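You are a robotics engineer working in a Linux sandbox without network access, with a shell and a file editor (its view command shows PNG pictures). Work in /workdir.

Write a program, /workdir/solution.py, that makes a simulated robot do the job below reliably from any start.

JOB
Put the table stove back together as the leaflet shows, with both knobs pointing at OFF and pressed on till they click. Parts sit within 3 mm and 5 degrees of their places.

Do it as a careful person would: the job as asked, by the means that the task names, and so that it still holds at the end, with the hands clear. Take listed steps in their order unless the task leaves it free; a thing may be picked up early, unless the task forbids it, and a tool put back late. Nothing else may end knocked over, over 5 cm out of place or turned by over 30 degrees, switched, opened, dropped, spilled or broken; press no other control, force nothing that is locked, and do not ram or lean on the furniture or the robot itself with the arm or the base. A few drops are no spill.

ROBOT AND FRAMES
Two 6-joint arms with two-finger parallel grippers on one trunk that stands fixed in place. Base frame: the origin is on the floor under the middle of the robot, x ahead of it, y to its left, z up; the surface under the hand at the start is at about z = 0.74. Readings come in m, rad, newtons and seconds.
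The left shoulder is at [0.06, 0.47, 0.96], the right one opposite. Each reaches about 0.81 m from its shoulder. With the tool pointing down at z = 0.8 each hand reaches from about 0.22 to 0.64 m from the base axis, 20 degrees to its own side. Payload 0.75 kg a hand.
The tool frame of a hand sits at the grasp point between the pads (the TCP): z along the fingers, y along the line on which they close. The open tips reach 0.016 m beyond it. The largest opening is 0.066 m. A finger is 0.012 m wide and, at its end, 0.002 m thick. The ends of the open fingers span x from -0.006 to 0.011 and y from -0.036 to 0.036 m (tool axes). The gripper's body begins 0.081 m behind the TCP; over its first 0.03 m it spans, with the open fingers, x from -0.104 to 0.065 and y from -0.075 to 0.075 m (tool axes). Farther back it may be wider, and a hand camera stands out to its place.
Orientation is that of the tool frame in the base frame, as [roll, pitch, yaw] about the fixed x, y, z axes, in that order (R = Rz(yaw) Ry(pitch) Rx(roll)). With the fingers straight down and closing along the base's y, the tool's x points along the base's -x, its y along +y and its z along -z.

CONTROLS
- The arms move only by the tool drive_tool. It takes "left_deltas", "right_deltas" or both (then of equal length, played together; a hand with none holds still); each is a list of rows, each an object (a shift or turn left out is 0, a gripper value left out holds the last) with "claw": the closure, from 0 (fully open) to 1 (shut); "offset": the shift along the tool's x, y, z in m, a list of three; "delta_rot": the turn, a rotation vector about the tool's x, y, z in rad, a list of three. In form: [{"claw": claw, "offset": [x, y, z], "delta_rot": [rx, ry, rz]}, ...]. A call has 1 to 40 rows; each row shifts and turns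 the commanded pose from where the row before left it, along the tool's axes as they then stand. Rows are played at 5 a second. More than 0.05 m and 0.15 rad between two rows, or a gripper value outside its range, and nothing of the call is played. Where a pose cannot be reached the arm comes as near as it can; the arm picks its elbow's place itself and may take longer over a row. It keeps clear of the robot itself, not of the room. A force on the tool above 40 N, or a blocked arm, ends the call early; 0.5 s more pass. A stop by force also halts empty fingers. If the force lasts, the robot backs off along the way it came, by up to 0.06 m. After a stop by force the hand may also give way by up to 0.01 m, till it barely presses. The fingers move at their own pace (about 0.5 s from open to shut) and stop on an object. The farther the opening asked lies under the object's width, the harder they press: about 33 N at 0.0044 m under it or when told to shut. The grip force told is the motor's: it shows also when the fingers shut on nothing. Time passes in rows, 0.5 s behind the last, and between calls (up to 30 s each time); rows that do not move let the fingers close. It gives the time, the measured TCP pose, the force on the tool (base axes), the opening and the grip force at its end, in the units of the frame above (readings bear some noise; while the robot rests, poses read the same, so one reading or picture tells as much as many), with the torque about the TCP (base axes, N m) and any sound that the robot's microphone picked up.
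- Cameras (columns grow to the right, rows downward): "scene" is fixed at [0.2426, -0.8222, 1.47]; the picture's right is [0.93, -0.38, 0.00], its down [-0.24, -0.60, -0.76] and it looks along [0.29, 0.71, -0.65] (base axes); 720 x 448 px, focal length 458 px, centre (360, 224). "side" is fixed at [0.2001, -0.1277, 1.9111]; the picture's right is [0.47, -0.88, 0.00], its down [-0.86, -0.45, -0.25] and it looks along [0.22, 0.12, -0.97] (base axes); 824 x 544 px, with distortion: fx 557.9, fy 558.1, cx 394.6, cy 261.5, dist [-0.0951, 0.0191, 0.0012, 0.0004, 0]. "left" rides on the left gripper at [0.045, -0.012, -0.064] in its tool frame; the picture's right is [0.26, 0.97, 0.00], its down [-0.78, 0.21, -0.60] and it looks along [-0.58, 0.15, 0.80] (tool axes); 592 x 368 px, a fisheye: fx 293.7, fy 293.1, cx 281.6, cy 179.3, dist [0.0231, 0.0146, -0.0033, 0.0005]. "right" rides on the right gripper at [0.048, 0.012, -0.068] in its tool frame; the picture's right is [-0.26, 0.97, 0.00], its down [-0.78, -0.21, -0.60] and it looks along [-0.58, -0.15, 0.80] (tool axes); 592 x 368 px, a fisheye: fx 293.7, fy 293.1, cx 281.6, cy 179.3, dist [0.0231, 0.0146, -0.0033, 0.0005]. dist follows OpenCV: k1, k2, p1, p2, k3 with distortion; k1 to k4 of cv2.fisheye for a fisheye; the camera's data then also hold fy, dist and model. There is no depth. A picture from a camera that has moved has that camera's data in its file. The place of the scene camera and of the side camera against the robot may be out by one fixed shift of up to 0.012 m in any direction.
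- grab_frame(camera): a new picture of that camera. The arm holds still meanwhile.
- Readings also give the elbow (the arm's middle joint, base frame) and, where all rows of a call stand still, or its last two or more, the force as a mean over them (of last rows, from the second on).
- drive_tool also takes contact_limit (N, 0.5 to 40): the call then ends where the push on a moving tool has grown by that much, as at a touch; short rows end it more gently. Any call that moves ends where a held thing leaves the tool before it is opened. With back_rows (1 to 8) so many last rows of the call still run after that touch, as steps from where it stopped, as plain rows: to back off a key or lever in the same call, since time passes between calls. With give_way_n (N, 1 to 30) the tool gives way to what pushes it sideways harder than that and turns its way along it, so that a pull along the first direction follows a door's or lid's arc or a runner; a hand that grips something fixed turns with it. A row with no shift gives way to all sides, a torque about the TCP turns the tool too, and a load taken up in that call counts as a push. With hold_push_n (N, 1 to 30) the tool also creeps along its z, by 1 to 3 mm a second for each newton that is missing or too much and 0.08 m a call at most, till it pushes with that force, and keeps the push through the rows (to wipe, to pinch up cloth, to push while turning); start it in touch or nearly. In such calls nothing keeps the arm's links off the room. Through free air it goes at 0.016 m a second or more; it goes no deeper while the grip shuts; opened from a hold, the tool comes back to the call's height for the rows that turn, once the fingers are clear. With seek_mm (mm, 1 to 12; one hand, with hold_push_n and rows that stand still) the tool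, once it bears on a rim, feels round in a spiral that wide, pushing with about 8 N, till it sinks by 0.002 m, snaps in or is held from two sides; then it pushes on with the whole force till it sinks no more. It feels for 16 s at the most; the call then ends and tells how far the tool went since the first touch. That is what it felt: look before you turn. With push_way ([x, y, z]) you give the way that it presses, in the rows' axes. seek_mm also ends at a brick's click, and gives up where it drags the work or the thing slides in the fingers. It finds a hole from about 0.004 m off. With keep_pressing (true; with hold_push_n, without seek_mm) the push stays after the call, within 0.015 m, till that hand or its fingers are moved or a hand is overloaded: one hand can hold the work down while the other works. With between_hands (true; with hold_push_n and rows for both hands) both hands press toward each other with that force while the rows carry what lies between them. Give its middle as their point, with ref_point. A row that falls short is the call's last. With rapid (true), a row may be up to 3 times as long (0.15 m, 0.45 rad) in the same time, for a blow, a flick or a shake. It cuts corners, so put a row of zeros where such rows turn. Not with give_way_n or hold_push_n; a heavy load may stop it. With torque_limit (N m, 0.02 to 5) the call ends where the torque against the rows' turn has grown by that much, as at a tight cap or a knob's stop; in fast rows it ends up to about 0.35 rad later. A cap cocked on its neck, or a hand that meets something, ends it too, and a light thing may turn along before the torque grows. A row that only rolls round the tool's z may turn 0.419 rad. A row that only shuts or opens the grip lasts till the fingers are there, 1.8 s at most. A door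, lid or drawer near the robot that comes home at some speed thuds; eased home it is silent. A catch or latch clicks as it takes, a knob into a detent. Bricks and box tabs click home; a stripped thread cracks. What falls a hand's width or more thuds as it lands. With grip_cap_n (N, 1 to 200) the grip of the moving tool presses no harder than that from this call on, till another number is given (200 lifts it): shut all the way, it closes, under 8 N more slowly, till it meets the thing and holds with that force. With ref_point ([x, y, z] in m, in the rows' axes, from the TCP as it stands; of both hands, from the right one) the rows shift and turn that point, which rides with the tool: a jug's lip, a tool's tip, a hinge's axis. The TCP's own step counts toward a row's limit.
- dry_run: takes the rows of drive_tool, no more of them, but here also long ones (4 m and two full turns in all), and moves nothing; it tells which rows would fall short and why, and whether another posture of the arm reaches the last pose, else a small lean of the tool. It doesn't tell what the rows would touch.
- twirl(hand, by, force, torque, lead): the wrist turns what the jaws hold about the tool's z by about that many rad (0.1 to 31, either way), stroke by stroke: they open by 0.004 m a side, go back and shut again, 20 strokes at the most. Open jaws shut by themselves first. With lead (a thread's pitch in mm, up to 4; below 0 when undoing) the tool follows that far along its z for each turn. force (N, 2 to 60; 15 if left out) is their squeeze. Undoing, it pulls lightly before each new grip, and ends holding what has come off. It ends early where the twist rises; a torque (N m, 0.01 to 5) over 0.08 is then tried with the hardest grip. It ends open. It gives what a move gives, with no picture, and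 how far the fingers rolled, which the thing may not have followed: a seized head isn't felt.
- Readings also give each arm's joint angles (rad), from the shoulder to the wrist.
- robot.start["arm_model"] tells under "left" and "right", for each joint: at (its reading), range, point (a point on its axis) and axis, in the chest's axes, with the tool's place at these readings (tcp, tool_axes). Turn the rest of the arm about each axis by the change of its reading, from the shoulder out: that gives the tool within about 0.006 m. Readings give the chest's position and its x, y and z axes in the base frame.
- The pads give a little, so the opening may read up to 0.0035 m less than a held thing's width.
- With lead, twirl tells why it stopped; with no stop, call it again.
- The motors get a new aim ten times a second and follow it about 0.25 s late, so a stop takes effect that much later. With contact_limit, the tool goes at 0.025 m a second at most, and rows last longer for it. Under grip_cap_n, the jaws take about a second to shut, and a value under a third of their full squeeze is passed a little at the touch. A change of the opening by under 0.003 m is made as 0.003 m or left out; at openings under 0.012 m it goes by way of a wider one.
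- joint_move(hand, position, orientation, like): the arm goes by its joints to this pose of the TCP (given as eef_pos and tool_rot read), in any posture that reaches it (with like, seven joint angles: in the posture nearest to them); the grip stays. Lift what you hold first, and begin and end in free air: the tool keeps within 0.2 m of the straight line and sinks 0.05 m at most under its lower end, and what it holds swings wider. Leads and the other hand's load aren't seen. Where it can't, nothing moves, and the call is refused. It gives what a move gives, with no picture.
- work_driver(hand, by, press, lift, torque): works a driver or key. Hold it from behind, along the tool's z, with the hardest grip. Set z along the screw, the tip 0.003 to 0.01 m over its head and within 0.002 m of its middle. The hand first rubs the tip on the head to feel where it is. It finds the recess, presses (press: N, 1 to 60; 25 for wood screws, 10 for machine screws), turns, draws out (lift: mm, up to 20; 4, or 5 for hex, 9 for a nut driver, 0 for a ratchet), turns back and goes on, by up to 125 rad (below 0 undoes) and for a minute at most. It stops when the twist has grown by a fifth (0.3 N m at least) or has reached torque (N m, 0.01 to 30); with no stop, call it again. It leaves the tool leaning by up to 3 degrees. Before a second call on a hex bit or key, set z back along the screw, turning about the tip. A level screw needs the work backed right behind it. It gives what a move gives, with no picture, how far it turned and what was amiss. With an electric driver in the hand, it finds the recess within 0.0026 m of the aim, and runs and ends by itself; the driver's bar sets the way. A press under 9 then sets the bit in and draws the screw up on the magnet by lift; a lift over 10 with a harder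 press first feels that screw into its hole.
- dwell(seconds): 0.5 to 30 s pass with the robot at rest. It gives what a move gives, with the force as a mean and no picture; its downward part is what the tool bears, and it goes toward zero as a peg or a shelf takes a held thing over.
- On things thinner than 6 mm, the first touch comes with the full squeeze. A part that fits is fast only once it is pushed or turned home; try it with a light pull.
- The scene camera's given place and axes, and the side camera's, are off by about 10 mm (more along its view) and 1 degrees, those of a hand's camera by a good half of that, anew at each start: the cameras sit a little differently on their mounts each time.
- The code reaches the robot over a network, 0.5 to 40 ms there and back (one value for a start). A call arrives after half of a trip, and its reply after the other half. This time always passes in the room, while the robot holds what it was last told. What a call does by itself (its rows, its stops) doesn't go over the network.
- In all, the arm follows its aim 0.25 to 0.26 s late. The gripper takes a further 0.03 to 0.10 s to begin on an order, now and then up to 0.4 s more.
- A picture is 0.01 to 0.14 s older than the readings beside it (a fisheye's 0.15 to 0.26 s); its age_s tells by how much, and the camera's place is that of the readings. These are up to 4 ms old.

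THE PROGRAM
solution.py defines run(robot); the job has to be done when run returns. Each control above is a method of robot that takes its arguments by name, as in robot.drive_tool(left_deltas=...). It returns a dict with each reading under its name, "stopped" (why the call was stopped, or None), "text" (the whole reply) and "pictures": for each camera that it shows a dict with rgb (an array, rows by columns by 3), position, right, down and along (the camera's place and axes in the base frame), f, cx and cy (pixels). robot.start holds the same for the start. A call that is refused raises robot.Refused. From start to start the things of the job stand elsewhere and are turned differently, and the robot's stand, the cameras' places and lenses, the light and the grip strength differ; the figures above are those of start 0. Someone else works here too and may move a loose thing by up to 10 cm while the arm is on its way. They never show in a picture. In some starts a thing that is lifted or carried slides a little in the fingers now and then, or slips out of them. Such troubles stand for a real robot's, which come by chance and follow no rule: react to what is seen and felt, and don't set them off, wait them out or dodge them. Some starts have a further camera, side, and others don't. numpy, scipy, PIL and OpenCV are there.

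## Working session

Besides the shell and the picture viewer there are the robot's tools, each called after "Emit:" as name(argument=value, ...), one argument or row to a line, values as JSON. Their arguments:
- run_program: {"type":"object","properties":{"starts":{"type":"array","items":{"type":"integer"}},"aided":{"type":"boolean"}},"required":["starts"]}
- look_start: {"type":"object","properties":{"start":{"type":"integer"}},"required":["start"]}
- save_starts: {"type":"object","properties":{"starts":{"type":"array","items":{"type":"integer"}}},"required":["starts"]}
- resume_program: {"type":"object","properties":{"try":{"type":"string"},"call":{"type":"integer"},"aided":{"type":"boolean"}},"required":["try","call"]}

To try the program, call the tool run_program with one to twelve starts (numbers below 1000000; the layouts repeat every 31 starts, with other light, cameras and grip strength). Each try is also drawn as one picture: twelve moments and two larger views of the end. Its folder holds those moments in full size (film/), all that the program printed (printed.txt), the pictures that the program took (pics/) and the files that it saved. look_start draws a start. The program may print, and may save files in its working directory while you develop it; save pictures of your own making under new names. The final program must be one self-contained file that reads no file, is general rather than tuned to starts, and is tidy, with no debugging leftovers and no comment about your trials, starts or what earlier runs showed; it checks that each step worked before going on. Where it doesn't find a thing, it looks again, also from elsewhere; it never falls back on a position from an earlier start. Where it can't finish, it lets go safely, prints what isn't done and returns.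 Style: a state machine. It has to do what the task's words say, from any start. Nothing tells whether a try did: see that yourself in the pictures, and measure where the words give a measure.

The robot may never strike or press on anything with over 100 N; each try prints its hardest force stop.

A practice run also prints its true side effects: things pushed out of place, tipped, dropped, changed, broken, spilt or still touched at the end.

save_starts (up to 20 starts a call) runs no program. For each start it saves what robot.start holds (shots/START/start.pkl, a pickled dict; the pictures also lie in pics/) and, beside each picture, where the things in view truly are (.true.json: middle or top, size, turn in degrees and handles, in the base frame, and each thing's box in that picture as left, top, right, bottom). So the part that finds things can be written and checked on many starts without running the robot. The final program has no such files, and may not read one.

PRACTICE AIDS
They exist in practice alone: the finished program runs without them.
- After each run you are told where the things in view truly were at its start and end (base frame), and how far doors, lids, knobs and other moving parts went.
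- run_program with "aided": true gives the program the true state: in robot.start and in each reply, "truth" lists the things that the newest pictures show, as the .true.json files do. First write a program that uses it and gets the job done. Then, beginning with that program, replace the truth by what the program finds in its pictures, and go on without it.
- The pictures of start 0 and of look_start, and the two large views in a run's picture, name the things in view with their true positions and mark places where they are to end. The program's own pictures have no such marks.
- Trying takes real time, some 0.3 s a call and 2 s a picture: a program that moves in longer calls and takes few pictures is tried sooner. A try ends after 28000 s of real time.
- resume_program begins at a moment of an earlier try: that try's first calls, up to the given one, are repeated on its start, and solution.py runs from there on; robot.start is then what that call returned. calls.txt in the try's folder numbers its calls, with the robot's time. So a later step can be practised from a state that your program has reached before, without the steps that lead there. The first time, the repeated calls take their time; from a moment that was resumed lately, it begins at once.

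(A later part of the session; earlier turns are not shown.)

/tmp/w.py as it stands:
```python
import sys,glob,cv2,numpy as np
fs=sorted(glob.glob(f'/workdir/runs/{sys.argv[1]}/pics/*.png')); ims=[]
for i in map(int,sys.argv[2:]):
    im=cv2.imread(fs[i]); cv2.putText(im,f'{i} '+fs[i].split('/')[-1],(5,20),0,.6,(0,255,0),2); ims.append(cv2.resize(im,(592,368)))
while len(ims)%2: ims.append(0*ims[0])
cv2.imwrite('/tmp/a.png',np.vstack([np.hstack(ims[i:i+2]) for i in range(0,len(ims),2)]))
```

```bash
cd /workdir/dev; grep -v '#dbg$' p8_job.py
```

```text
# ---------------------------------------------------------------------------
# The job, as a state machine: each state is a method that returns the next
# ---------------------------------------------------------------------------

# Looks: the aim in the stove's frame (mm) on the left side, heading and lean (degrees), distance (mm)
CALIBRATION_LOOKS = [(-60, 60, -20, 0, 300), (-45, 80, -60, 20, 240), (-35, 80, 5, 30, 220), (-20, 110, -95, 25, 320),
                     (-110, 60, -10, 15, 340)]
SURVEY_LOOKS = [(-195, 50, -30, 5, 250), (-200, 170, 10, 0, 250), (-200, 290, -10, 0, 270), (-140, 420, 0, 0, 320),
                (70, 420, 0, 10, 310)]
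STOVE_LOOKS = [(10, 120, -30, 15, 230), (-80, 45, -30, 15, 210)]
SLACK = np.array([0.9, 0.9, 1.5, 25, 25, 30]) * 0.001
NO_LOAD = np.zeros((0, 3))
KNOB_PUSHES = 13, 16, 19, 22, 25, 28
MOST_TRIES, MOST_TROUBLES = 12, 40


class Hindered(Exception):
    """A move could not be made."""


class Job:
    def __init__(self, robot):
        self.robot, self.room = robot, Room()
        self.arms = [Arm(robot, name) for name in SHOULDERS]
        self.part = self.plan = self.arm = None
        self.held = self.taken_at = self.target = None
        self.stove_doubted = self.stove_checked = False
        self.troubles = self.inspections = 0

    def run(self):
        state = self.calibrate
        while state:
            try:
                state = state()
            except (Hindered, self.robot.Refused) as trouble:
                print(f'{self.part or "looking"}: {trouble}')
                self.troubles += 1
                if state == self.finish:
                    return
                if self.troubles > MOST_TROUBLES:
                    state = self.finish
                else:
                    state = self.let_down if state == self.put_back else self.recover

    # -- Moving and looking

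    def travel(self, arm, target):
        """Takes a hand to the target through free air, with the other hand at its home."""
        other = self.arms[1 - self.arms.index(arm)]
        if target is not arm.home and norm(other.tool[:3, 3] - other.home[:3, 3]) > 0.03:
            self.travel(other, other.home)
        holding = arm is self.arm and self.held is not None
        route = self.room.route(arm, target, apply(inverse(self.held), self.part.kind.hull) if holding else NO_LOAD)
        if route is None:
            raise Hindered('no clear way')
        for joints in route:
            if abs(joints - arm.joints).max() > 0.04 and not arm.sweep(joints):
                raise Hindered(arm.reply['stopped'])
        self.glide(arm, target)

    @staticmethod
    def glide(arm, target, pace=0.012):
        if not arm.glide(target, pace):
            raise Hindered(arm.reply['stopped'] or 'out of reach')

    def look_at(self, arm, aim, heading, lean, distance):
        """A view of a point, or None where the arm cannot get one."""
        tool = self.room.gaze(arm, aim, heading, lean, distance)
        if tool is None:
            return None
        self.travel(arm, tool)
        return arm.look()

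    def look_round(self, arm, looks, height):
        side = 1 if arm.name == 'left' else -1
        for x, y, heading, lean, distance in looks:
            aim = apply(self.room.stove, [x * MM, side * y * MM, height - STOVE_Z])
            view = self.look_at(arm, aim, side * heading * DEG, lean * DEG, distance * MM)
            if view:
                yield view

    def nearest_arm(self, point):
        return min(self.arms, key=lambda arm: norm(point - SHOULDERS[arm.name]))

    def stove_shape(self):
        return stove_shape([part.side for part in self.room.parts if part.kind is BOWL and part.seated])

    def covers(self):
        return [(part.kind.shape, part.place) for part in self.room.parts if part.seated and part.kind is not BOWL]

    def offset_in(self, view, near):
        """By how much the view shows the stove, near a point, away from where it is known to be."""
        stove = self.room.stove
        view.covers += self.covers()
        found = fit([view], self.stove_shape(), stove, 0.0013, 0.004)
        offset = apply(found.place @ inverse(stove), near) - near
        self.stove_doubted = found.quality < 0.6 or norm(offset) > 0.003
        return offset if found.quality > 0.55 else np.zeros(3)

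    def adopt(self, fits, wanted):
        """Gives the best of the fits (kind, fit) to those of the wanted parts that have no place yet."""
        for kind, found in sorted(fits, key=lambda pair: -pair[1].score):
            part = next((part for part in wanted if part.kind is kind and part.place is None), None)
            if part is None:
                continue
            failed_there = sum(norm(found.place[:3, 3] - spot) < 0.02 for spot, _ in part.failures)
            if found.score < 0.53 + 0.06 * failed_there - 0.015 * min(part.tries, 8):
                continue
            rivals = [other for other in self.room.parts if overlap(kind, found.place, other)]
            if all(not other.seated and other not in wanted and other.score < found.score + 0.03 for other in rivals):
                for other in rivals:
                    other.place = None
                part.place, part.score = found.place, found.score
        for left, right in zip(self.room.parts[::2], self.room.parts[1::2]):
            if left.kind is right.kind and not left.seated and not right.seated:
                aside = [0 if part.place is None else apply(inverse(self.room.stove), part.place[:3, 3])[1]
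                         for part in (left, right)]
                if aside[0] < aside[1]:
                    left.place, right.place, left.score, right.score = right.place, left.place, right.score, left.score

    def holds(self):
        low, high = self.part.kind.widths
        return low < self.arm.opening < high

    def look_at_load(self):
        """Measures how the part sits in the fingers, and gives the view."""
        kind, view, tool = self.part.kind, self.arm.look(), self.arm.tool
        if not self.holds():
            raise Hindered('it slipped out')
        found = fit_in_hand(view, kind, tool, self.held)
        if found.quality > 0.5:
            self.held = inverse(found.place) @ tool
        view.covers = [(kind.shape, tool @ inverse(self.held))]
        return view

    def lift_height(self):
        """How far the part has to rise from where it lay to be free of what stands beside it."""
        hull = apply(shifted(self.taken_at, 0.035 * UP) @ inverse(self.held), self.part.kind.hull)
        return 0.095 if self.part.kind is BOWL or self.room.gaps(hull, self.part) < 0.008 else 0.035

    # -- States

    def calibrate(self):
        """Finds the stove, and from pictures of it how far arms and cameras are from their readings."""
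        shape, seen = stove_shape(), []

        def sight(arm, view, reach, turn):
            found = search_stove(view, shape, self.room.stove, reach, turn)
            if found.quality > 0.6 and found.met > 60:
                seen.append((arm, view.joints, inverse(view.camera) @ found.place, found.information))
                self.room.stove = calibrate(self.arms, seen, found.place if len(seen) == 1 else self.room.stove)

        views = {arm: [arm.view_of(self.robot.start)] for arm in self.arms}
        for arm in self.arms:
            arm.find_mount(views[arm])
            sight(arm, views[arm][0], 0.2, 15 * DEG)
        for arm in self.arms:
            for k, look in enumerate(CALIBRATION_LOOKS):
                arm.grip(0.033 if k in (0, 2) else FULL_OPENING)
                for view in self.look_round(arm, [look], STOVE_Z if seen else STOVE_Z + 0.08):
                    views[arm].append(view)
                    if k in (0, 4):
                        arm.find_mount(views[arm])
                    sight(arm, view, *((0.05, 7 * DEG) if seen else (0.2, 15 * DEG)))
        if min(sum(sighting[0] is arm for sighting in seen) for arm in self.arms) < 2:
            print('the stove was not found')
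            return self.finish
        self.room.stove_known = True
        return self.survey

    def survey(self):
        """Finds the loose parts."""
        views = [view for arm in reversed(self.arms) for view in self.look_round(arm, SURVEY_LOOKS, BOARD_Z)]
        stove, parts = self.room.stove, self.room.parts
        kinds = list({part.kind: None for part in parts})
        self.adopt([(kind, found) for kind in kinds for found in sightings(views, kind, stove)], parts)
        return self.choose

    def check_stove(self):
        """Finds the stove anew with a free hand's camera, in case it has been moved."""
        holding, shape, old = self.held is not None, self.stove_shape(), self.room.stove
        arm = next(arm for arm in self.arms if (arm is self.arm) != holding)
        arm.grip(FULL_OPENING)
        views = list(self.look_round(arm, CALIBRATION_LOOKS[2:], STOVE_Z))
        for view in views:
            view.covers = self.covers()
        guesses = [old] + [search_stove(view, shape, old, 0.11, 15 * DEG).place for view in views]
        stove = level_stove(views, shape, guesses)
        self.stove_doubted, self.stove_checked = False, True
        if abs(apply(inverse(old) @ stove, STOVE_CORNERS) - STOVE_CORNERS).max() > 0.0035:
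            self.room.move_stove(stove)
            self.plan.goal = stove @ inverse(old) @ self.plan.goal
            if not holding:
                self.part.place, self.part.seated = None, False
        return self.carry if holding else self.choose

    def choose(self):
        """Takes up the first step of the leaflet that is not done."""
        self.part = next((part for part in self.room.parts if not (part.seated and part.centred)), None)
        if self.part is None:
            return self.inspect if self.inspections < 3 else self.finish
        self.part.tries += 1
        if self.part.seated:
            self.part.centred = self.part.tries > MOST_TRIES
            return self.check_bowl
        if self.part.tries > MOST_TRIES:
            return self.finish
        return self.find if self.part.place is None else self.approach

    def find(self):
        """Looks for the part: first where it was last seen, then all over the table."""
        part, stove = self.part, self.room.stove
        own = next(arm for arm in self.arms if arm.name == part.side)

        def looks():
            if part.last_seen is not None:
                arm = self.nearest_arm(part.last_seen)
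                arm.grip(FULL_OPENING)
                spot = ground(stove, part.last_seen)
                x, y, _ = spot - SHOULDERS[arm.name]
                for turn in (-35, 35):
                    yield self.look_at(arm, spot, math.atan2(y, x) + turn * DEG, 10 * DEG, 0.25)
            for arm in sorted(self.arms, key=lambda arm: arm is not own):
                arm.grip(FULL_OPENING)
                yield from self.look_round(arm, SURVEY_LOOKS, BOARD_Z)
                yield from self.look_round(arm, STOVE_LOOKS, STOVE_Z)

        views = []
        for view in filter(None, looks()):
            views.append(view)
            if len(views) >= 2:
                pair = views[-2:]
                fits = [side_up(one, part.kind, found) for found in sightings(pair, part.kind, stove) for one in pair]
                fits.append(best_fit(pair, part.kind.shape, [part.seat(stove)], 0.006, 0.002, (-0.002, 0.002)))
                if len(views) == 2 and part.last_seen is not None and part.kind.family in ('bowl', 'cap', 'support'):
                    fits.append(leaning_fit(views, part.kind, stove, part.last_seen))
                if part.kind.family == 'cap':
                    fits.append(fit_in_bowl(pair, part.kind, stove))
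                if part.kind is BOWL:
                    fits = [found for found in fits if not at_bare_well(pair, stove, found.place)]
                self.adopt([(part.kind, found) for found in fits], [part])
                if part.place is not None:
                    part.judge(stove)
                    return self.choose if part.seated else self.approach
        return self.choose

    def approach(self):
        """Brings a hand before the part and looks at it from there: till plan and picture agree, or three times."""
        part, stove, near = self.part, self.room.stove, None
        if part.kind is BOWL and norm((part.place - part.seat(stove))[:3, 3]) < 0.025:
            return self.slide_bowl
        for looks in range(4):
            self.plan = plan = self.room.plan(self.arms, part, near)
            if plan is None:
                part.failures.append((part.place[:3, 3], np.eye(4)))
                break
            arm, tool, part.last_seen = plan.arm, plan.start @ plan.take, apply(part.place, part.kind.middle)
            if near is not None and arm is self.arm and (abs(difference(near, tool)) < [0.02] * 3 + [0.3] * 3).all():
                return self.take
            self.arm, near = arm, tool
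            arm.grip(part.kind.opening)
            before, top = tool @ pose([0, 0, -0.035]), apply(part.place, part.kind.hull)[:, 2].max()
            self.travel(arm, shifted(before, max(top + 0.038 - before[2, 3], 0.012) * UP))
            if looks == 3:
                return self.take
            view = arm.look()
            view.covers = self.covers()
            fits = [closer_fit([view], part.kind, stove, part.place)]
            if part.kind.family == 'cap' and over_well(stove, part.last_seen):
                fits.append(fit_in_bowl([view], part.kind, stove))
            found = side_up(view, part.kind, max(fits, key=lambda found: found.score))
            if not convinces(view, part.kind, found):
                part.failures.append((part.place[:3, 3], tool))
                break
            part.place = found.place
        part.place = None
        return self.choose

    def take(self):
        """Closes the fingers on the part and lifts it; a small one gently held, as a hard grip could shoot it away."""
        part, plan, arm = self.part, self.plan, self.arm
        tool = plan.start @ plan.take
        part.failures.append((part.place[:3, 3], tool))
        self.glide(arm, tool @ BACK)
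        arm.settle(tool @ BACK, PAD, 1.4 * SLACK, 4)
        self.glide(arm, tool, 0.005)
        if norm(arm.miss(tool, PAD, arm.joints)[:3]) < 0.008:
            arm.settle(tool, PAD, 1.3 * SLACK, 5)
        miss = arm.miss(tool, PAD, arm.joints)[:3]
        if norm(miss) > 0.008 or miss[2] < -0.0045:
            raise Hindered('the fingers met something')
        arm.grip(0)
        if not self.holds():
            raise Hindered('the grip missed')
        part.failures.pop()
        step = difference(plan.take @ pose(PAD), inverse(plan.start) @ arm.tool @ pose(PAD))
        as_met = nudged(plan.hold @ pose(PAD), step * [1, 0, 1, 0, 1, 0]) @ pose(-PAD)
        self.held = plan.hold if part.kind is BOWL else as_met
        self.taken_at, self.stove_checked, arm.sounds = arm.tool, False, ''
        if part.kind is KNOB and part.sits(self.room.stove):
            return self.press
        way_out, part.place, part.clicked = self.room.way_out(part), None, False
        if part.kind not in (BOWL, SUPPORT):
            arm.grip(0, GENTLE_SQUEEZE)
        self.glide(arm, shifted(arm.tool, way_out), 0.003)
        self.glide(arm, shifted(arm.tool, self.lift_height() * UP), 0.008)
        self.look_at_load()
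        return self.carry

    def carry(self):
        """Carries the part to above its goal, and measures part and goal in one picture."""
        kind, plan, arm = self.part.kind, self.plan, self.arm
        tool = plan.goal @ (plan.give if kind is BOWL else self.held)
        lowest = apply(tool @ inverse(self.held), kind.hull)[:, 2].min()
        self.travel(arm, shifted(tool, (plan.mouth + 0.018 - lowest) * UP))
        arm.grip(0)
        self.target = shifted(plan.goal, self.offset_in(self.look_at_load(), plan.goal[:3, 3]))
        if self.stove_doubted and not self.stove_checked:
            return self.check_stove
        return self.lay_bowl if kind is BOWL else self.set_down

    def lay_bowl(self):
        """Lands the far edge of the hanging bowl behind the well, and lowers the near edge."""
        arm = self.arm
        tool = self.target @ self.plan.give
        hanging, pads = tool @ inverse(self.held), apply(tool, PAD)
        level = pose(pads, swing(hanging[:3, 2], UP)) @ pose(-pads) @ hanging
        onward = unit((level[:3, 3] - pads) * [1, 1, 0])
        far, goal = BOWL.radius * onward - BOWL.seat * UP, self.target[:3, 3] - 0.002 * onward
        landing = shifted(tool, goal + far - apply(hanging @ inverse(level), level[:3, 3] + far))
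        ending = shifted(tool, goal - level[:3, 3] + 0.018 * UP)
        self.glide(arm, shifted(landing, 0.008 * UP), 0.008)
        arm.settle(shifted(landing, 0.008 * UP), PAD, 2 * SLACK, 3)
        self.glide(arm, landing, 0.004)
        self.glide(arm, ending, 0.005)
        arm.settle(ending, PAD, 2 * SLACK, 2)
        self.part.place, self.held = self.target, None
        arm.grip(0.026)
        self.glide(arm, shifted(arm.tool, 0.002 * UP - 0.014 * onward), 0.003)
        return self.withdraw

    def set_down(self):
        """Lowers the part to its goal; where it stands on a rim, feels for the hole."""
        kind, plan, arm = self.part.kind, self.plan, self.arm
        tool, foot = self.target @ self.held, inverse(self.held)[:3, 3]
        over = shifted(tool, (plan.mouth + 0.003 - plan.goal[2, 3]) * UP)
        self.glide(arm, over, 0.005)
        arm.settle(over, foot, SLACK)

        def height():
            return -arm.miss(tool, foot, arm.joints)[2]

        stalls = 0
        while height() > 0.0025 and stalls < 2:
            before = height()
            self.glide(arm, shifted(tool, max(before - 0.005, 0.0005) * UP), 0.002)
            stalls = stalls + (2 if arm.force[2] > FIRM_TOUCH else 1) if before - height() < 0.001 else 0
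        standing = 0.008 if kind is KNOB else 0.0045
        if height() > standing and plan.final and kind is not SUPPORT:
            arm.seek(8)
        if not self.holds():
            raise Hindered('it slipped out')
        if height() > standing:
            return self.lift_off
        if kind is KNOB and plan.final:
            return self.press
        arm.settle(shifted(tool, (max(height(), 0) + 0.0005) * UP), foot, SLACK * [1, 1, 1.3, 1, 1, 1], 6)
        return self.let_go

    def press(self):
        """Presses the knob on, harder and harder till it clicks."""
        arm, part = self.arm, self.part
        for force in KNOB_PUSHES:
            if not arm.bear_down(force) or arm.heard_click() or part.clicked:
                break
        arm.ease_off()
        part.clicked |= arm.heard_click()
        return self.let_go if part.clicked else self.lift_off

    def lift_off(self):
        """Lifts a part that has not gone home, to aim it anew or, now and then, to take it anew."""
        self.glide(self.arm, shifted(self.arm.tool, 0.018 * UP), 0.004)
        self.part.tries += 1
        return self.carry if self.part.tries % 4 else self.put_back

    def let_go(self):
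        self.part.place, self.held = self.arm.tool @ inverse(self.held), None
        self.arm.grip(self.part.kind.opening)
        return self.withdraw

    def withdraw(self):
        """Draws the hand back, and sees whether the part sits in its place."""
        part, stove, arm = self.part, self.room.stove, self.arm
        part.last_seen = part.place[:3, 3]
        self.glide(arm, shifted(arm.tool @ pose([0, 0, -0.012]), 0.008 * UP), 0.004)
        self.glide(arm, shifted(arm.tool @ pose([0, 0, -0.025]), 0.012 * UP), 0.008)
        arm.grip(FULL_OPENING)
        view = arm.look()
        guesses = [part.place, pose(part.seat(stove)[:3, 3], self.plan.goal[:3, :3])][:1 + self.plan.final]
        found = best_fit([view], part.kind.shape, guesses, 0.006, 0.0015, (-0.002, 0.002), 0.003, 0.05)
        found = side_up(view, part.kind, found)
        trusted = convinces(view, part.kind, found)
        view.covers = [(part.kind.shape, found.place)] * (part.kind is not BOWL)
        part.seated = part.kind is BOWL
        found.place = shifted(found.place, -self.offset_in(view, part.last_seen))
        part.place, part.score = found.place if trusted else None, found.score
        part.judge(stove)
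        if part.kind is BOWL and not part.seated:
            part.place = None
        return self.check_stove if self.stove_doubted else self.choose

    def slide_bowl(self):
        """Presses the raised side of a wedged bowl down and outward, which frees its low edge, and slides it home."""
        part, seat = self.part, self.part.seat(self.room.stove)
        self.arm = arm = self.nearest_arm(seat[:3, 3])
        outward = unit((part.place - seat)[:3, 3] * [1, 1, 0])
        flange = 0.069 * outward + BOWL.height * UP
        end = seat[:3, 3] + flange
        tools = pokes(arm, end)
        tool = tools[self.room.hand_cost(arm, tools, part).argmin()]
        start = shifted(tool, part.place[:3, 3] + swing(UP, part.place[:3, 2]) @ flange - end)
        arm.grip(0)
        self.travel(arm, shifted(start, 0.03 * UP))
        self.glide(arm, shifted(start, 0.004 * UP), 0.006)
        arm.settle(shifted(start, 0.004 * UP), PAD, 2 * SLACK, 3)
        self.glide(arm, shifted(start, -0.003 * UP), 0.002)
        self.glide(arm, shifted(start, 0.004 * outward - 0.01 * UP), 0.002)
        self.glide(arm, shifted(tool, -0.002 * UP), 0.002)
        self.glide(arm, shifted(arm.tool, 0.03 * UP), 0.006)
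        part.place, part.last_seen = None, end - flange
        return self.choose

    def check_bowl(self):
        """The bowl has play in its well: sees whether it has to be pushed to the middle."""
        part, stove = self.part, self.room.stove
        jet = part.seat(stove)[:3, 3] - BOWL.seat * UP
        self.arm = arm = self.nearest_arm(jet)
        arm.grip(FULL_OPENING)
        x, y, _ = jet - SHOULDERS[arm.name]
        views = (self.look_at(arm, jet, math.atan2(y, x) + turn * DEG, 20 * DEG, 0.17) for turn in (0, 35, -35))
        offsets = (bowl_offset(view, part, stove) for view in views if view)
        offset = next((offset for offset in offsets if offset is not None), None)
        if offset is not None and norm(offset) > 0.0015 and len(part.pushes) < MOST_TRIES:
            push = self.room.push(arm, part, offset)
            if push:
                part.pushes.append(push)
                return self.push_bowl
        if offset is None or norm(offset) > 0.003:
            print(f'the {part} may lie off the middle of its well')
        part.centred = True
        return self.choose

    def push_bowl(self):
        """Pushes the bowl from inside with the shut fingers: farther after a short push, less after a long one."""
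        part, arm = self.part, self.arm
        seat, (way, tool) = part.seat(self.room.stove), part.pushes[-1]
        aim = 0.0008 * sum(first @ second for (first, _), (second, _) in zip(part.pushes, part.pushes[1:])) - 0.0009
        arm.grip(0)
        self.travel(arm, shifted(tool, 0.03 * UP - 0.012 * way))
        self.glide(arm, shifted(tool, -0.012 * way), 0.008)
        arm.settle(shifted(tool, -0.009 * way), PAD, 2 * SLACK, 3)
        for step in range(8):
            short = aim - driven_to(arm.tool, seat, way)
            if short < 0.0011:
                break
            self.glide(arm, shifted(tool, (aim - 0.35 * min(short, 0.009) + 0.0004 * step) * way), 0.002)
        self.glide(arm, shifted(tool, -0.012 * way), 0.005)
        self.glide(arm, shifted(tool, 0.03 * UP - 0.012 * way), 0.008)
        return self.check_bowl

    def recover(self):
        """After a hindered move or a lost grip: frees the hand, and has the part looked for anew."""
        if self.held is not None and self.holds():
            return self.put_back
        if self.held is not None:
            self.part.last_seen, self.held = apply(self.arm.tool, PAD), None
        for arm in self.arms:
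            if arm.tool[2, 3] < 0.9:
                if self.part and arm.opening > 0.0005:
                    arm.grip(max(arm.opening, self.part.kind.opening))
                arm.glide(shifted(arm.tool @ pose([0, 0, -0.02]), 0.03 * UP), 0.008)
        if self.part is None:
            return self.survey if self.room.stove_known else self.calibrate
        if not self.part.seated:
            self.part.place = None
        return self.choose

    def put_back(self):
        """Takes the part back to where it came from."""
        self.glide(self.arm, shifted(self.arm.tool, 0.02 * UP), 0.005)
        self.travel(self.arm, shifted(self.taken_at, self.lift_height() * UP))
        return self.let_down

    def let_down(self):
        """Lowers the part till it is borne, and opens the fingers."""
        arm = self.arm
        for _ in range(60):
            before = arm.tool
            if not arm.glide(shifted(before, -0.006 * UP), 0.004) or arm.force[2] > 9 or before[2, 3] < TABLE_Z + 0.02:
                break
        self.part.last_seen, self.held = apply(arm.tool, PAD), None
        return self.recover

    def inspect(self):
        """Looks the stove over, and has whatever is no longer in its place done again."""
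        self.inspections += 1
        for arm in self.arms:
            arm.grip(FULL_OPENING)
            views = list(self.look_round(arm, STOVE_LOOKS, STOVE_Z))
            for part in self.room.parts[4:]:
                shown = seeing(views, part.kind, part.place) if part.side == arm.name else []
                if shown:
                    found = best_fit(shown, part.kind.shape, [part.place], 0.004, 0.002, shift=0.003, turn=0.04)
                    part.place = found.place if found.score > 0.25 else None
                    if not part.sits(self.room.stove, 0.006):
                        part.seated, part.place = False, None
        return self.finish if all(part.seated for part in self.room.parts) else self.choose

    def finish(self):
        """Tells what is not done, lets go, and takes the hands away."""
        for part in self.room.parts:
            if not part.seated:
                print(f'not done: the {part} is not in its place')
        if self.held is not None:
            self.let_down()
            self.recover()
        for arm in self.arms:
            self.travel(arm, arm.home)


def run(robot):
    Job(robot).run()
```

```bash
cd /workdir/runs/090_start249; ls pics | grep -v json | tr '\n' ' '; echo; grep -n "joint_move\|grab" calls.txt | awk '{printf "%s:%s:%s ", $1,$2,substr($4,1,2)}' | sed 's/[0-9]*:\([0-9]*:[0-9.]*:\)/\1/g' | cut -c1-2500
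```

```text
000_left.png 000_right.png 000_scene.png 000_side.png 009_left.png 015_left.png 021_left.png 027_left.png 033_left.png 042_right.png 048_right.png 054_right.png 060_right.png 066_right.png 071_right.png 076_right.png 080_right.png 085_right.png 090_right.png 097_left.png 101_left.png 106_left.png 110_left.png 115_left.png 121_left.png 127_left.png 131_left.png 137_left.png 149_left.png 157_left.png 170_left.png 176_left.png 183_right.png 192_right.png 200_right.png 214_right.png 219_right.png 227_left.png 237_left.png 245_left.png 260_left.png 268_right.png 279_right.png 283_right.png 289_right.png 306_right.png 313_right.png 330_right.png 337_left.png 346_left.png 352_left.png 371_left.png 378_right.png 388_right.png 394_right.png 402_left.png 406_left.png 410_left.png 418_right.png 428_right.png 435_left.png 449_left.png 457_left.png 474_left.png 481_right.png 495_right.png 504_right.png 528_right.png 536_left.png 548_left.png 554_left.png 580_left.png 587_right.png 602_right.png 608_right.png 627_right.png 635_left.png 639_left.png 646_right.png 650_right.png 
7:15.0:gr 12:21.8:gr 17:30.2:gr 22:40.5:gr 27:49.9:gr 34:64.0:gr 39:70.8:gr 44:78.9:gr 49:89.2:gr 54:98.6:gr 58:103.7:gr 62:108.2:gr 66:112.5:gr 70:116.4:gr 74:120.7:gr 80:131.0:gr 84:135.6:gr 88:139.8:gr 92:143.8:gr 96:148.1:gr 101:185.0:gr 106:193.9:gr 110:200.7:gr 115:217.5:gr 126:231.8:gr 133:242.3:gr 145:258.5:gr 150:264.4:gr 157:276.2:gr 165:287.1:gr 172:297.0:gr 185:314.6:gr 190:320.5:gr 197:339.0:gr 206:352.1:gr 213:364.6:gr 228:382.5:gr 235:397.3:gr 245:413.1:gr 249:420.1:gr 254:435.3:gr 270:458.6:gr 277:468.8:gr 293:487.6:gr 300:504.0:gr 308:516.6:gr 314:524.6:gr 332:544.9:gr 339:560.8:gr 348:574.2:gr 354:581.6:gr 361:595.6:gr 365:604.6:gr 369:613.0:gr 376:628.9:gr 386:639.6:gr 393:652.3:gr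 406:667.6:gr 414:677.2:gr 430:695.3:gr 437:707.6:gr 451:723.6:gr 459:733.2:gr 483:761.0:gr 490:774.9:gr 502:788.7:gr 508:795.4:gr 533:828.0:gr 540:842.9:gr 554:859.3:gr 560:866.4:gr 579:891.4:gr 586:904.7:gr 590:908.7:gr 597:921.5:gr 601:925.5:gr 
```

View /workdir/runs/090_start249/film.png

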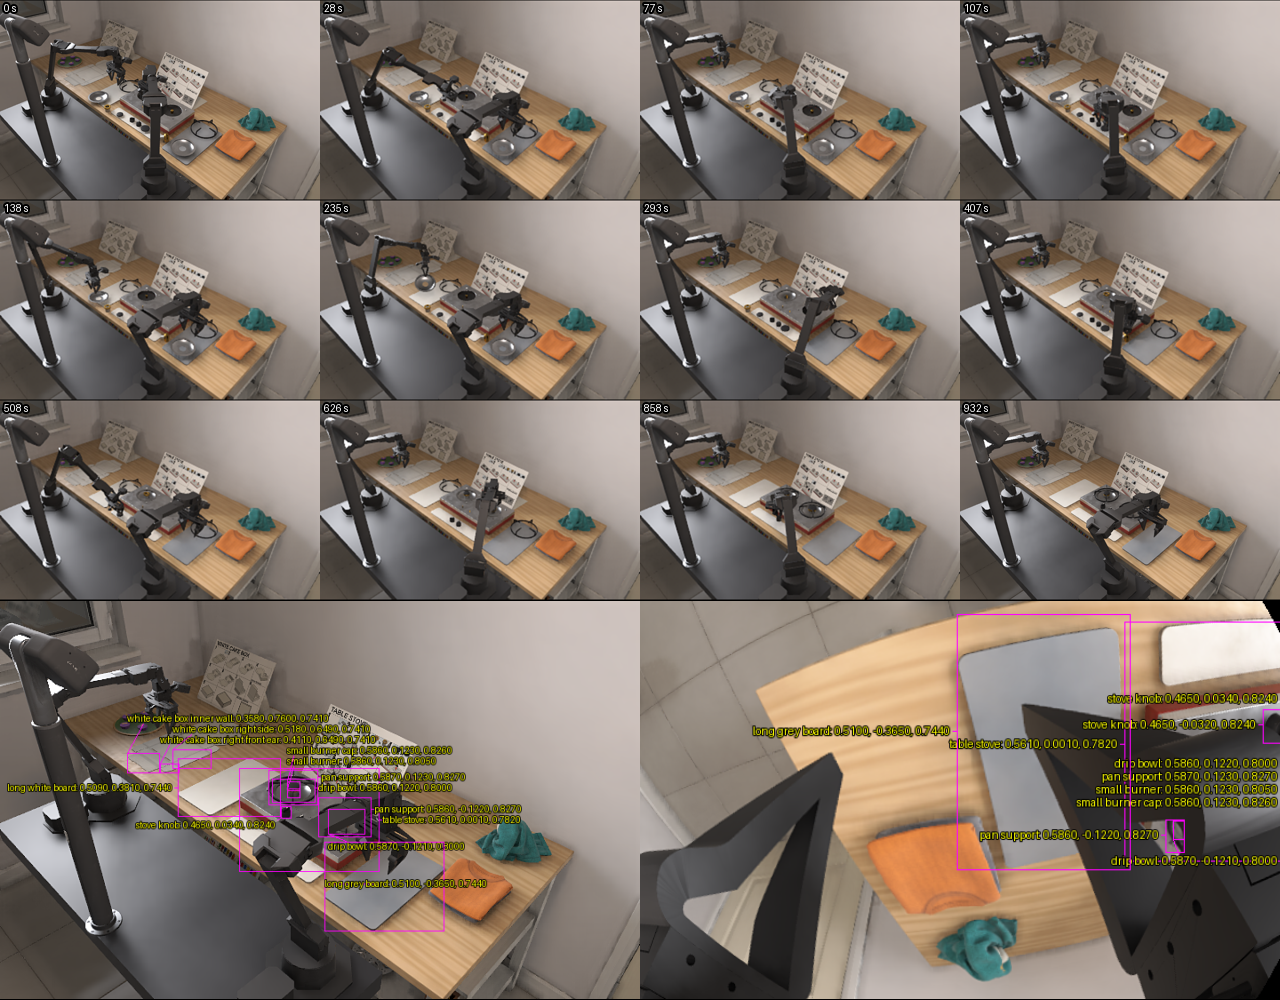

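```bash
cd /workdir/runs/090_start249; python - <<'E'
import glob
fs=sorted(glob.glob('pics/*.png'))
print([(i,f[5:]) for i,f in enumerate(fs) if 260<int(f[5:8])<335])
E
python /tmp/w.py 090_start249 41 42 43 44 45 46; sed -n 228,275p calls.txt | tr '\n' ';'
```

```text
[(41, '268_right.png'), (42, '279_right.png'), (43, '283_right.png'), (44, '289_right.png'), (45, '306_right.png'), (46, '313_right.png'), (47, '330_right.png')]
228 382.5 s grab_frame;229 385.8 s drive_tool;230 390.6 s drive_tool;231 391.5 s drive_tool;232 395.4 s drive_tool;233 396.3 s drive_tool;234 397.3 s dwell;235 397.3 s grab_frame;236 401.6 s drive_tool;237 402.7 s drive_tool;238 404.0 s drive_tool;239 404.7 s drive_tool;240 406.8 s drive_tool;241 407.5 s drive_tool;242 411.1 s drive_tool;243 412.1 s drive_tool;244 413.1 s dwell;245 413.1 s grab_frame;246 418.1 s drive_tool;247 419.0 s drive_tool;248 420.1 s dwell;249 420.1 s grab_frame;250 427.5 s drive_tool;251 433.4 s drive_tool;252 434.3 s drive_tool;253 435.3 s dwell;254 435.3 s grab_frame;255 439.7 s drive_tool;256 440.9 s drive_tool;257 442.0 s drive_tool;258 443.1 s drive_tool;259 444.8 s drive_tool;260 445.9 s drive_tool;261 447.0 s drive_tool;262 448.1 s drive_tool;263 449.2 s drive_tool;264 450.3 s drive_tool;265 451.7 s drive_tool;266 452.9 s drive_tool;267 454.4 s drive_tool;268 457.6 s drive_tool;269 458.6 s dwell;270 458.6 s grab_frame;271 460.1 s drive_tool;272 464.4 s drive_tool;273 465.7 s drive_tool;274 466.6 s drive_tool;275 467.8 s drive_tool;
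```

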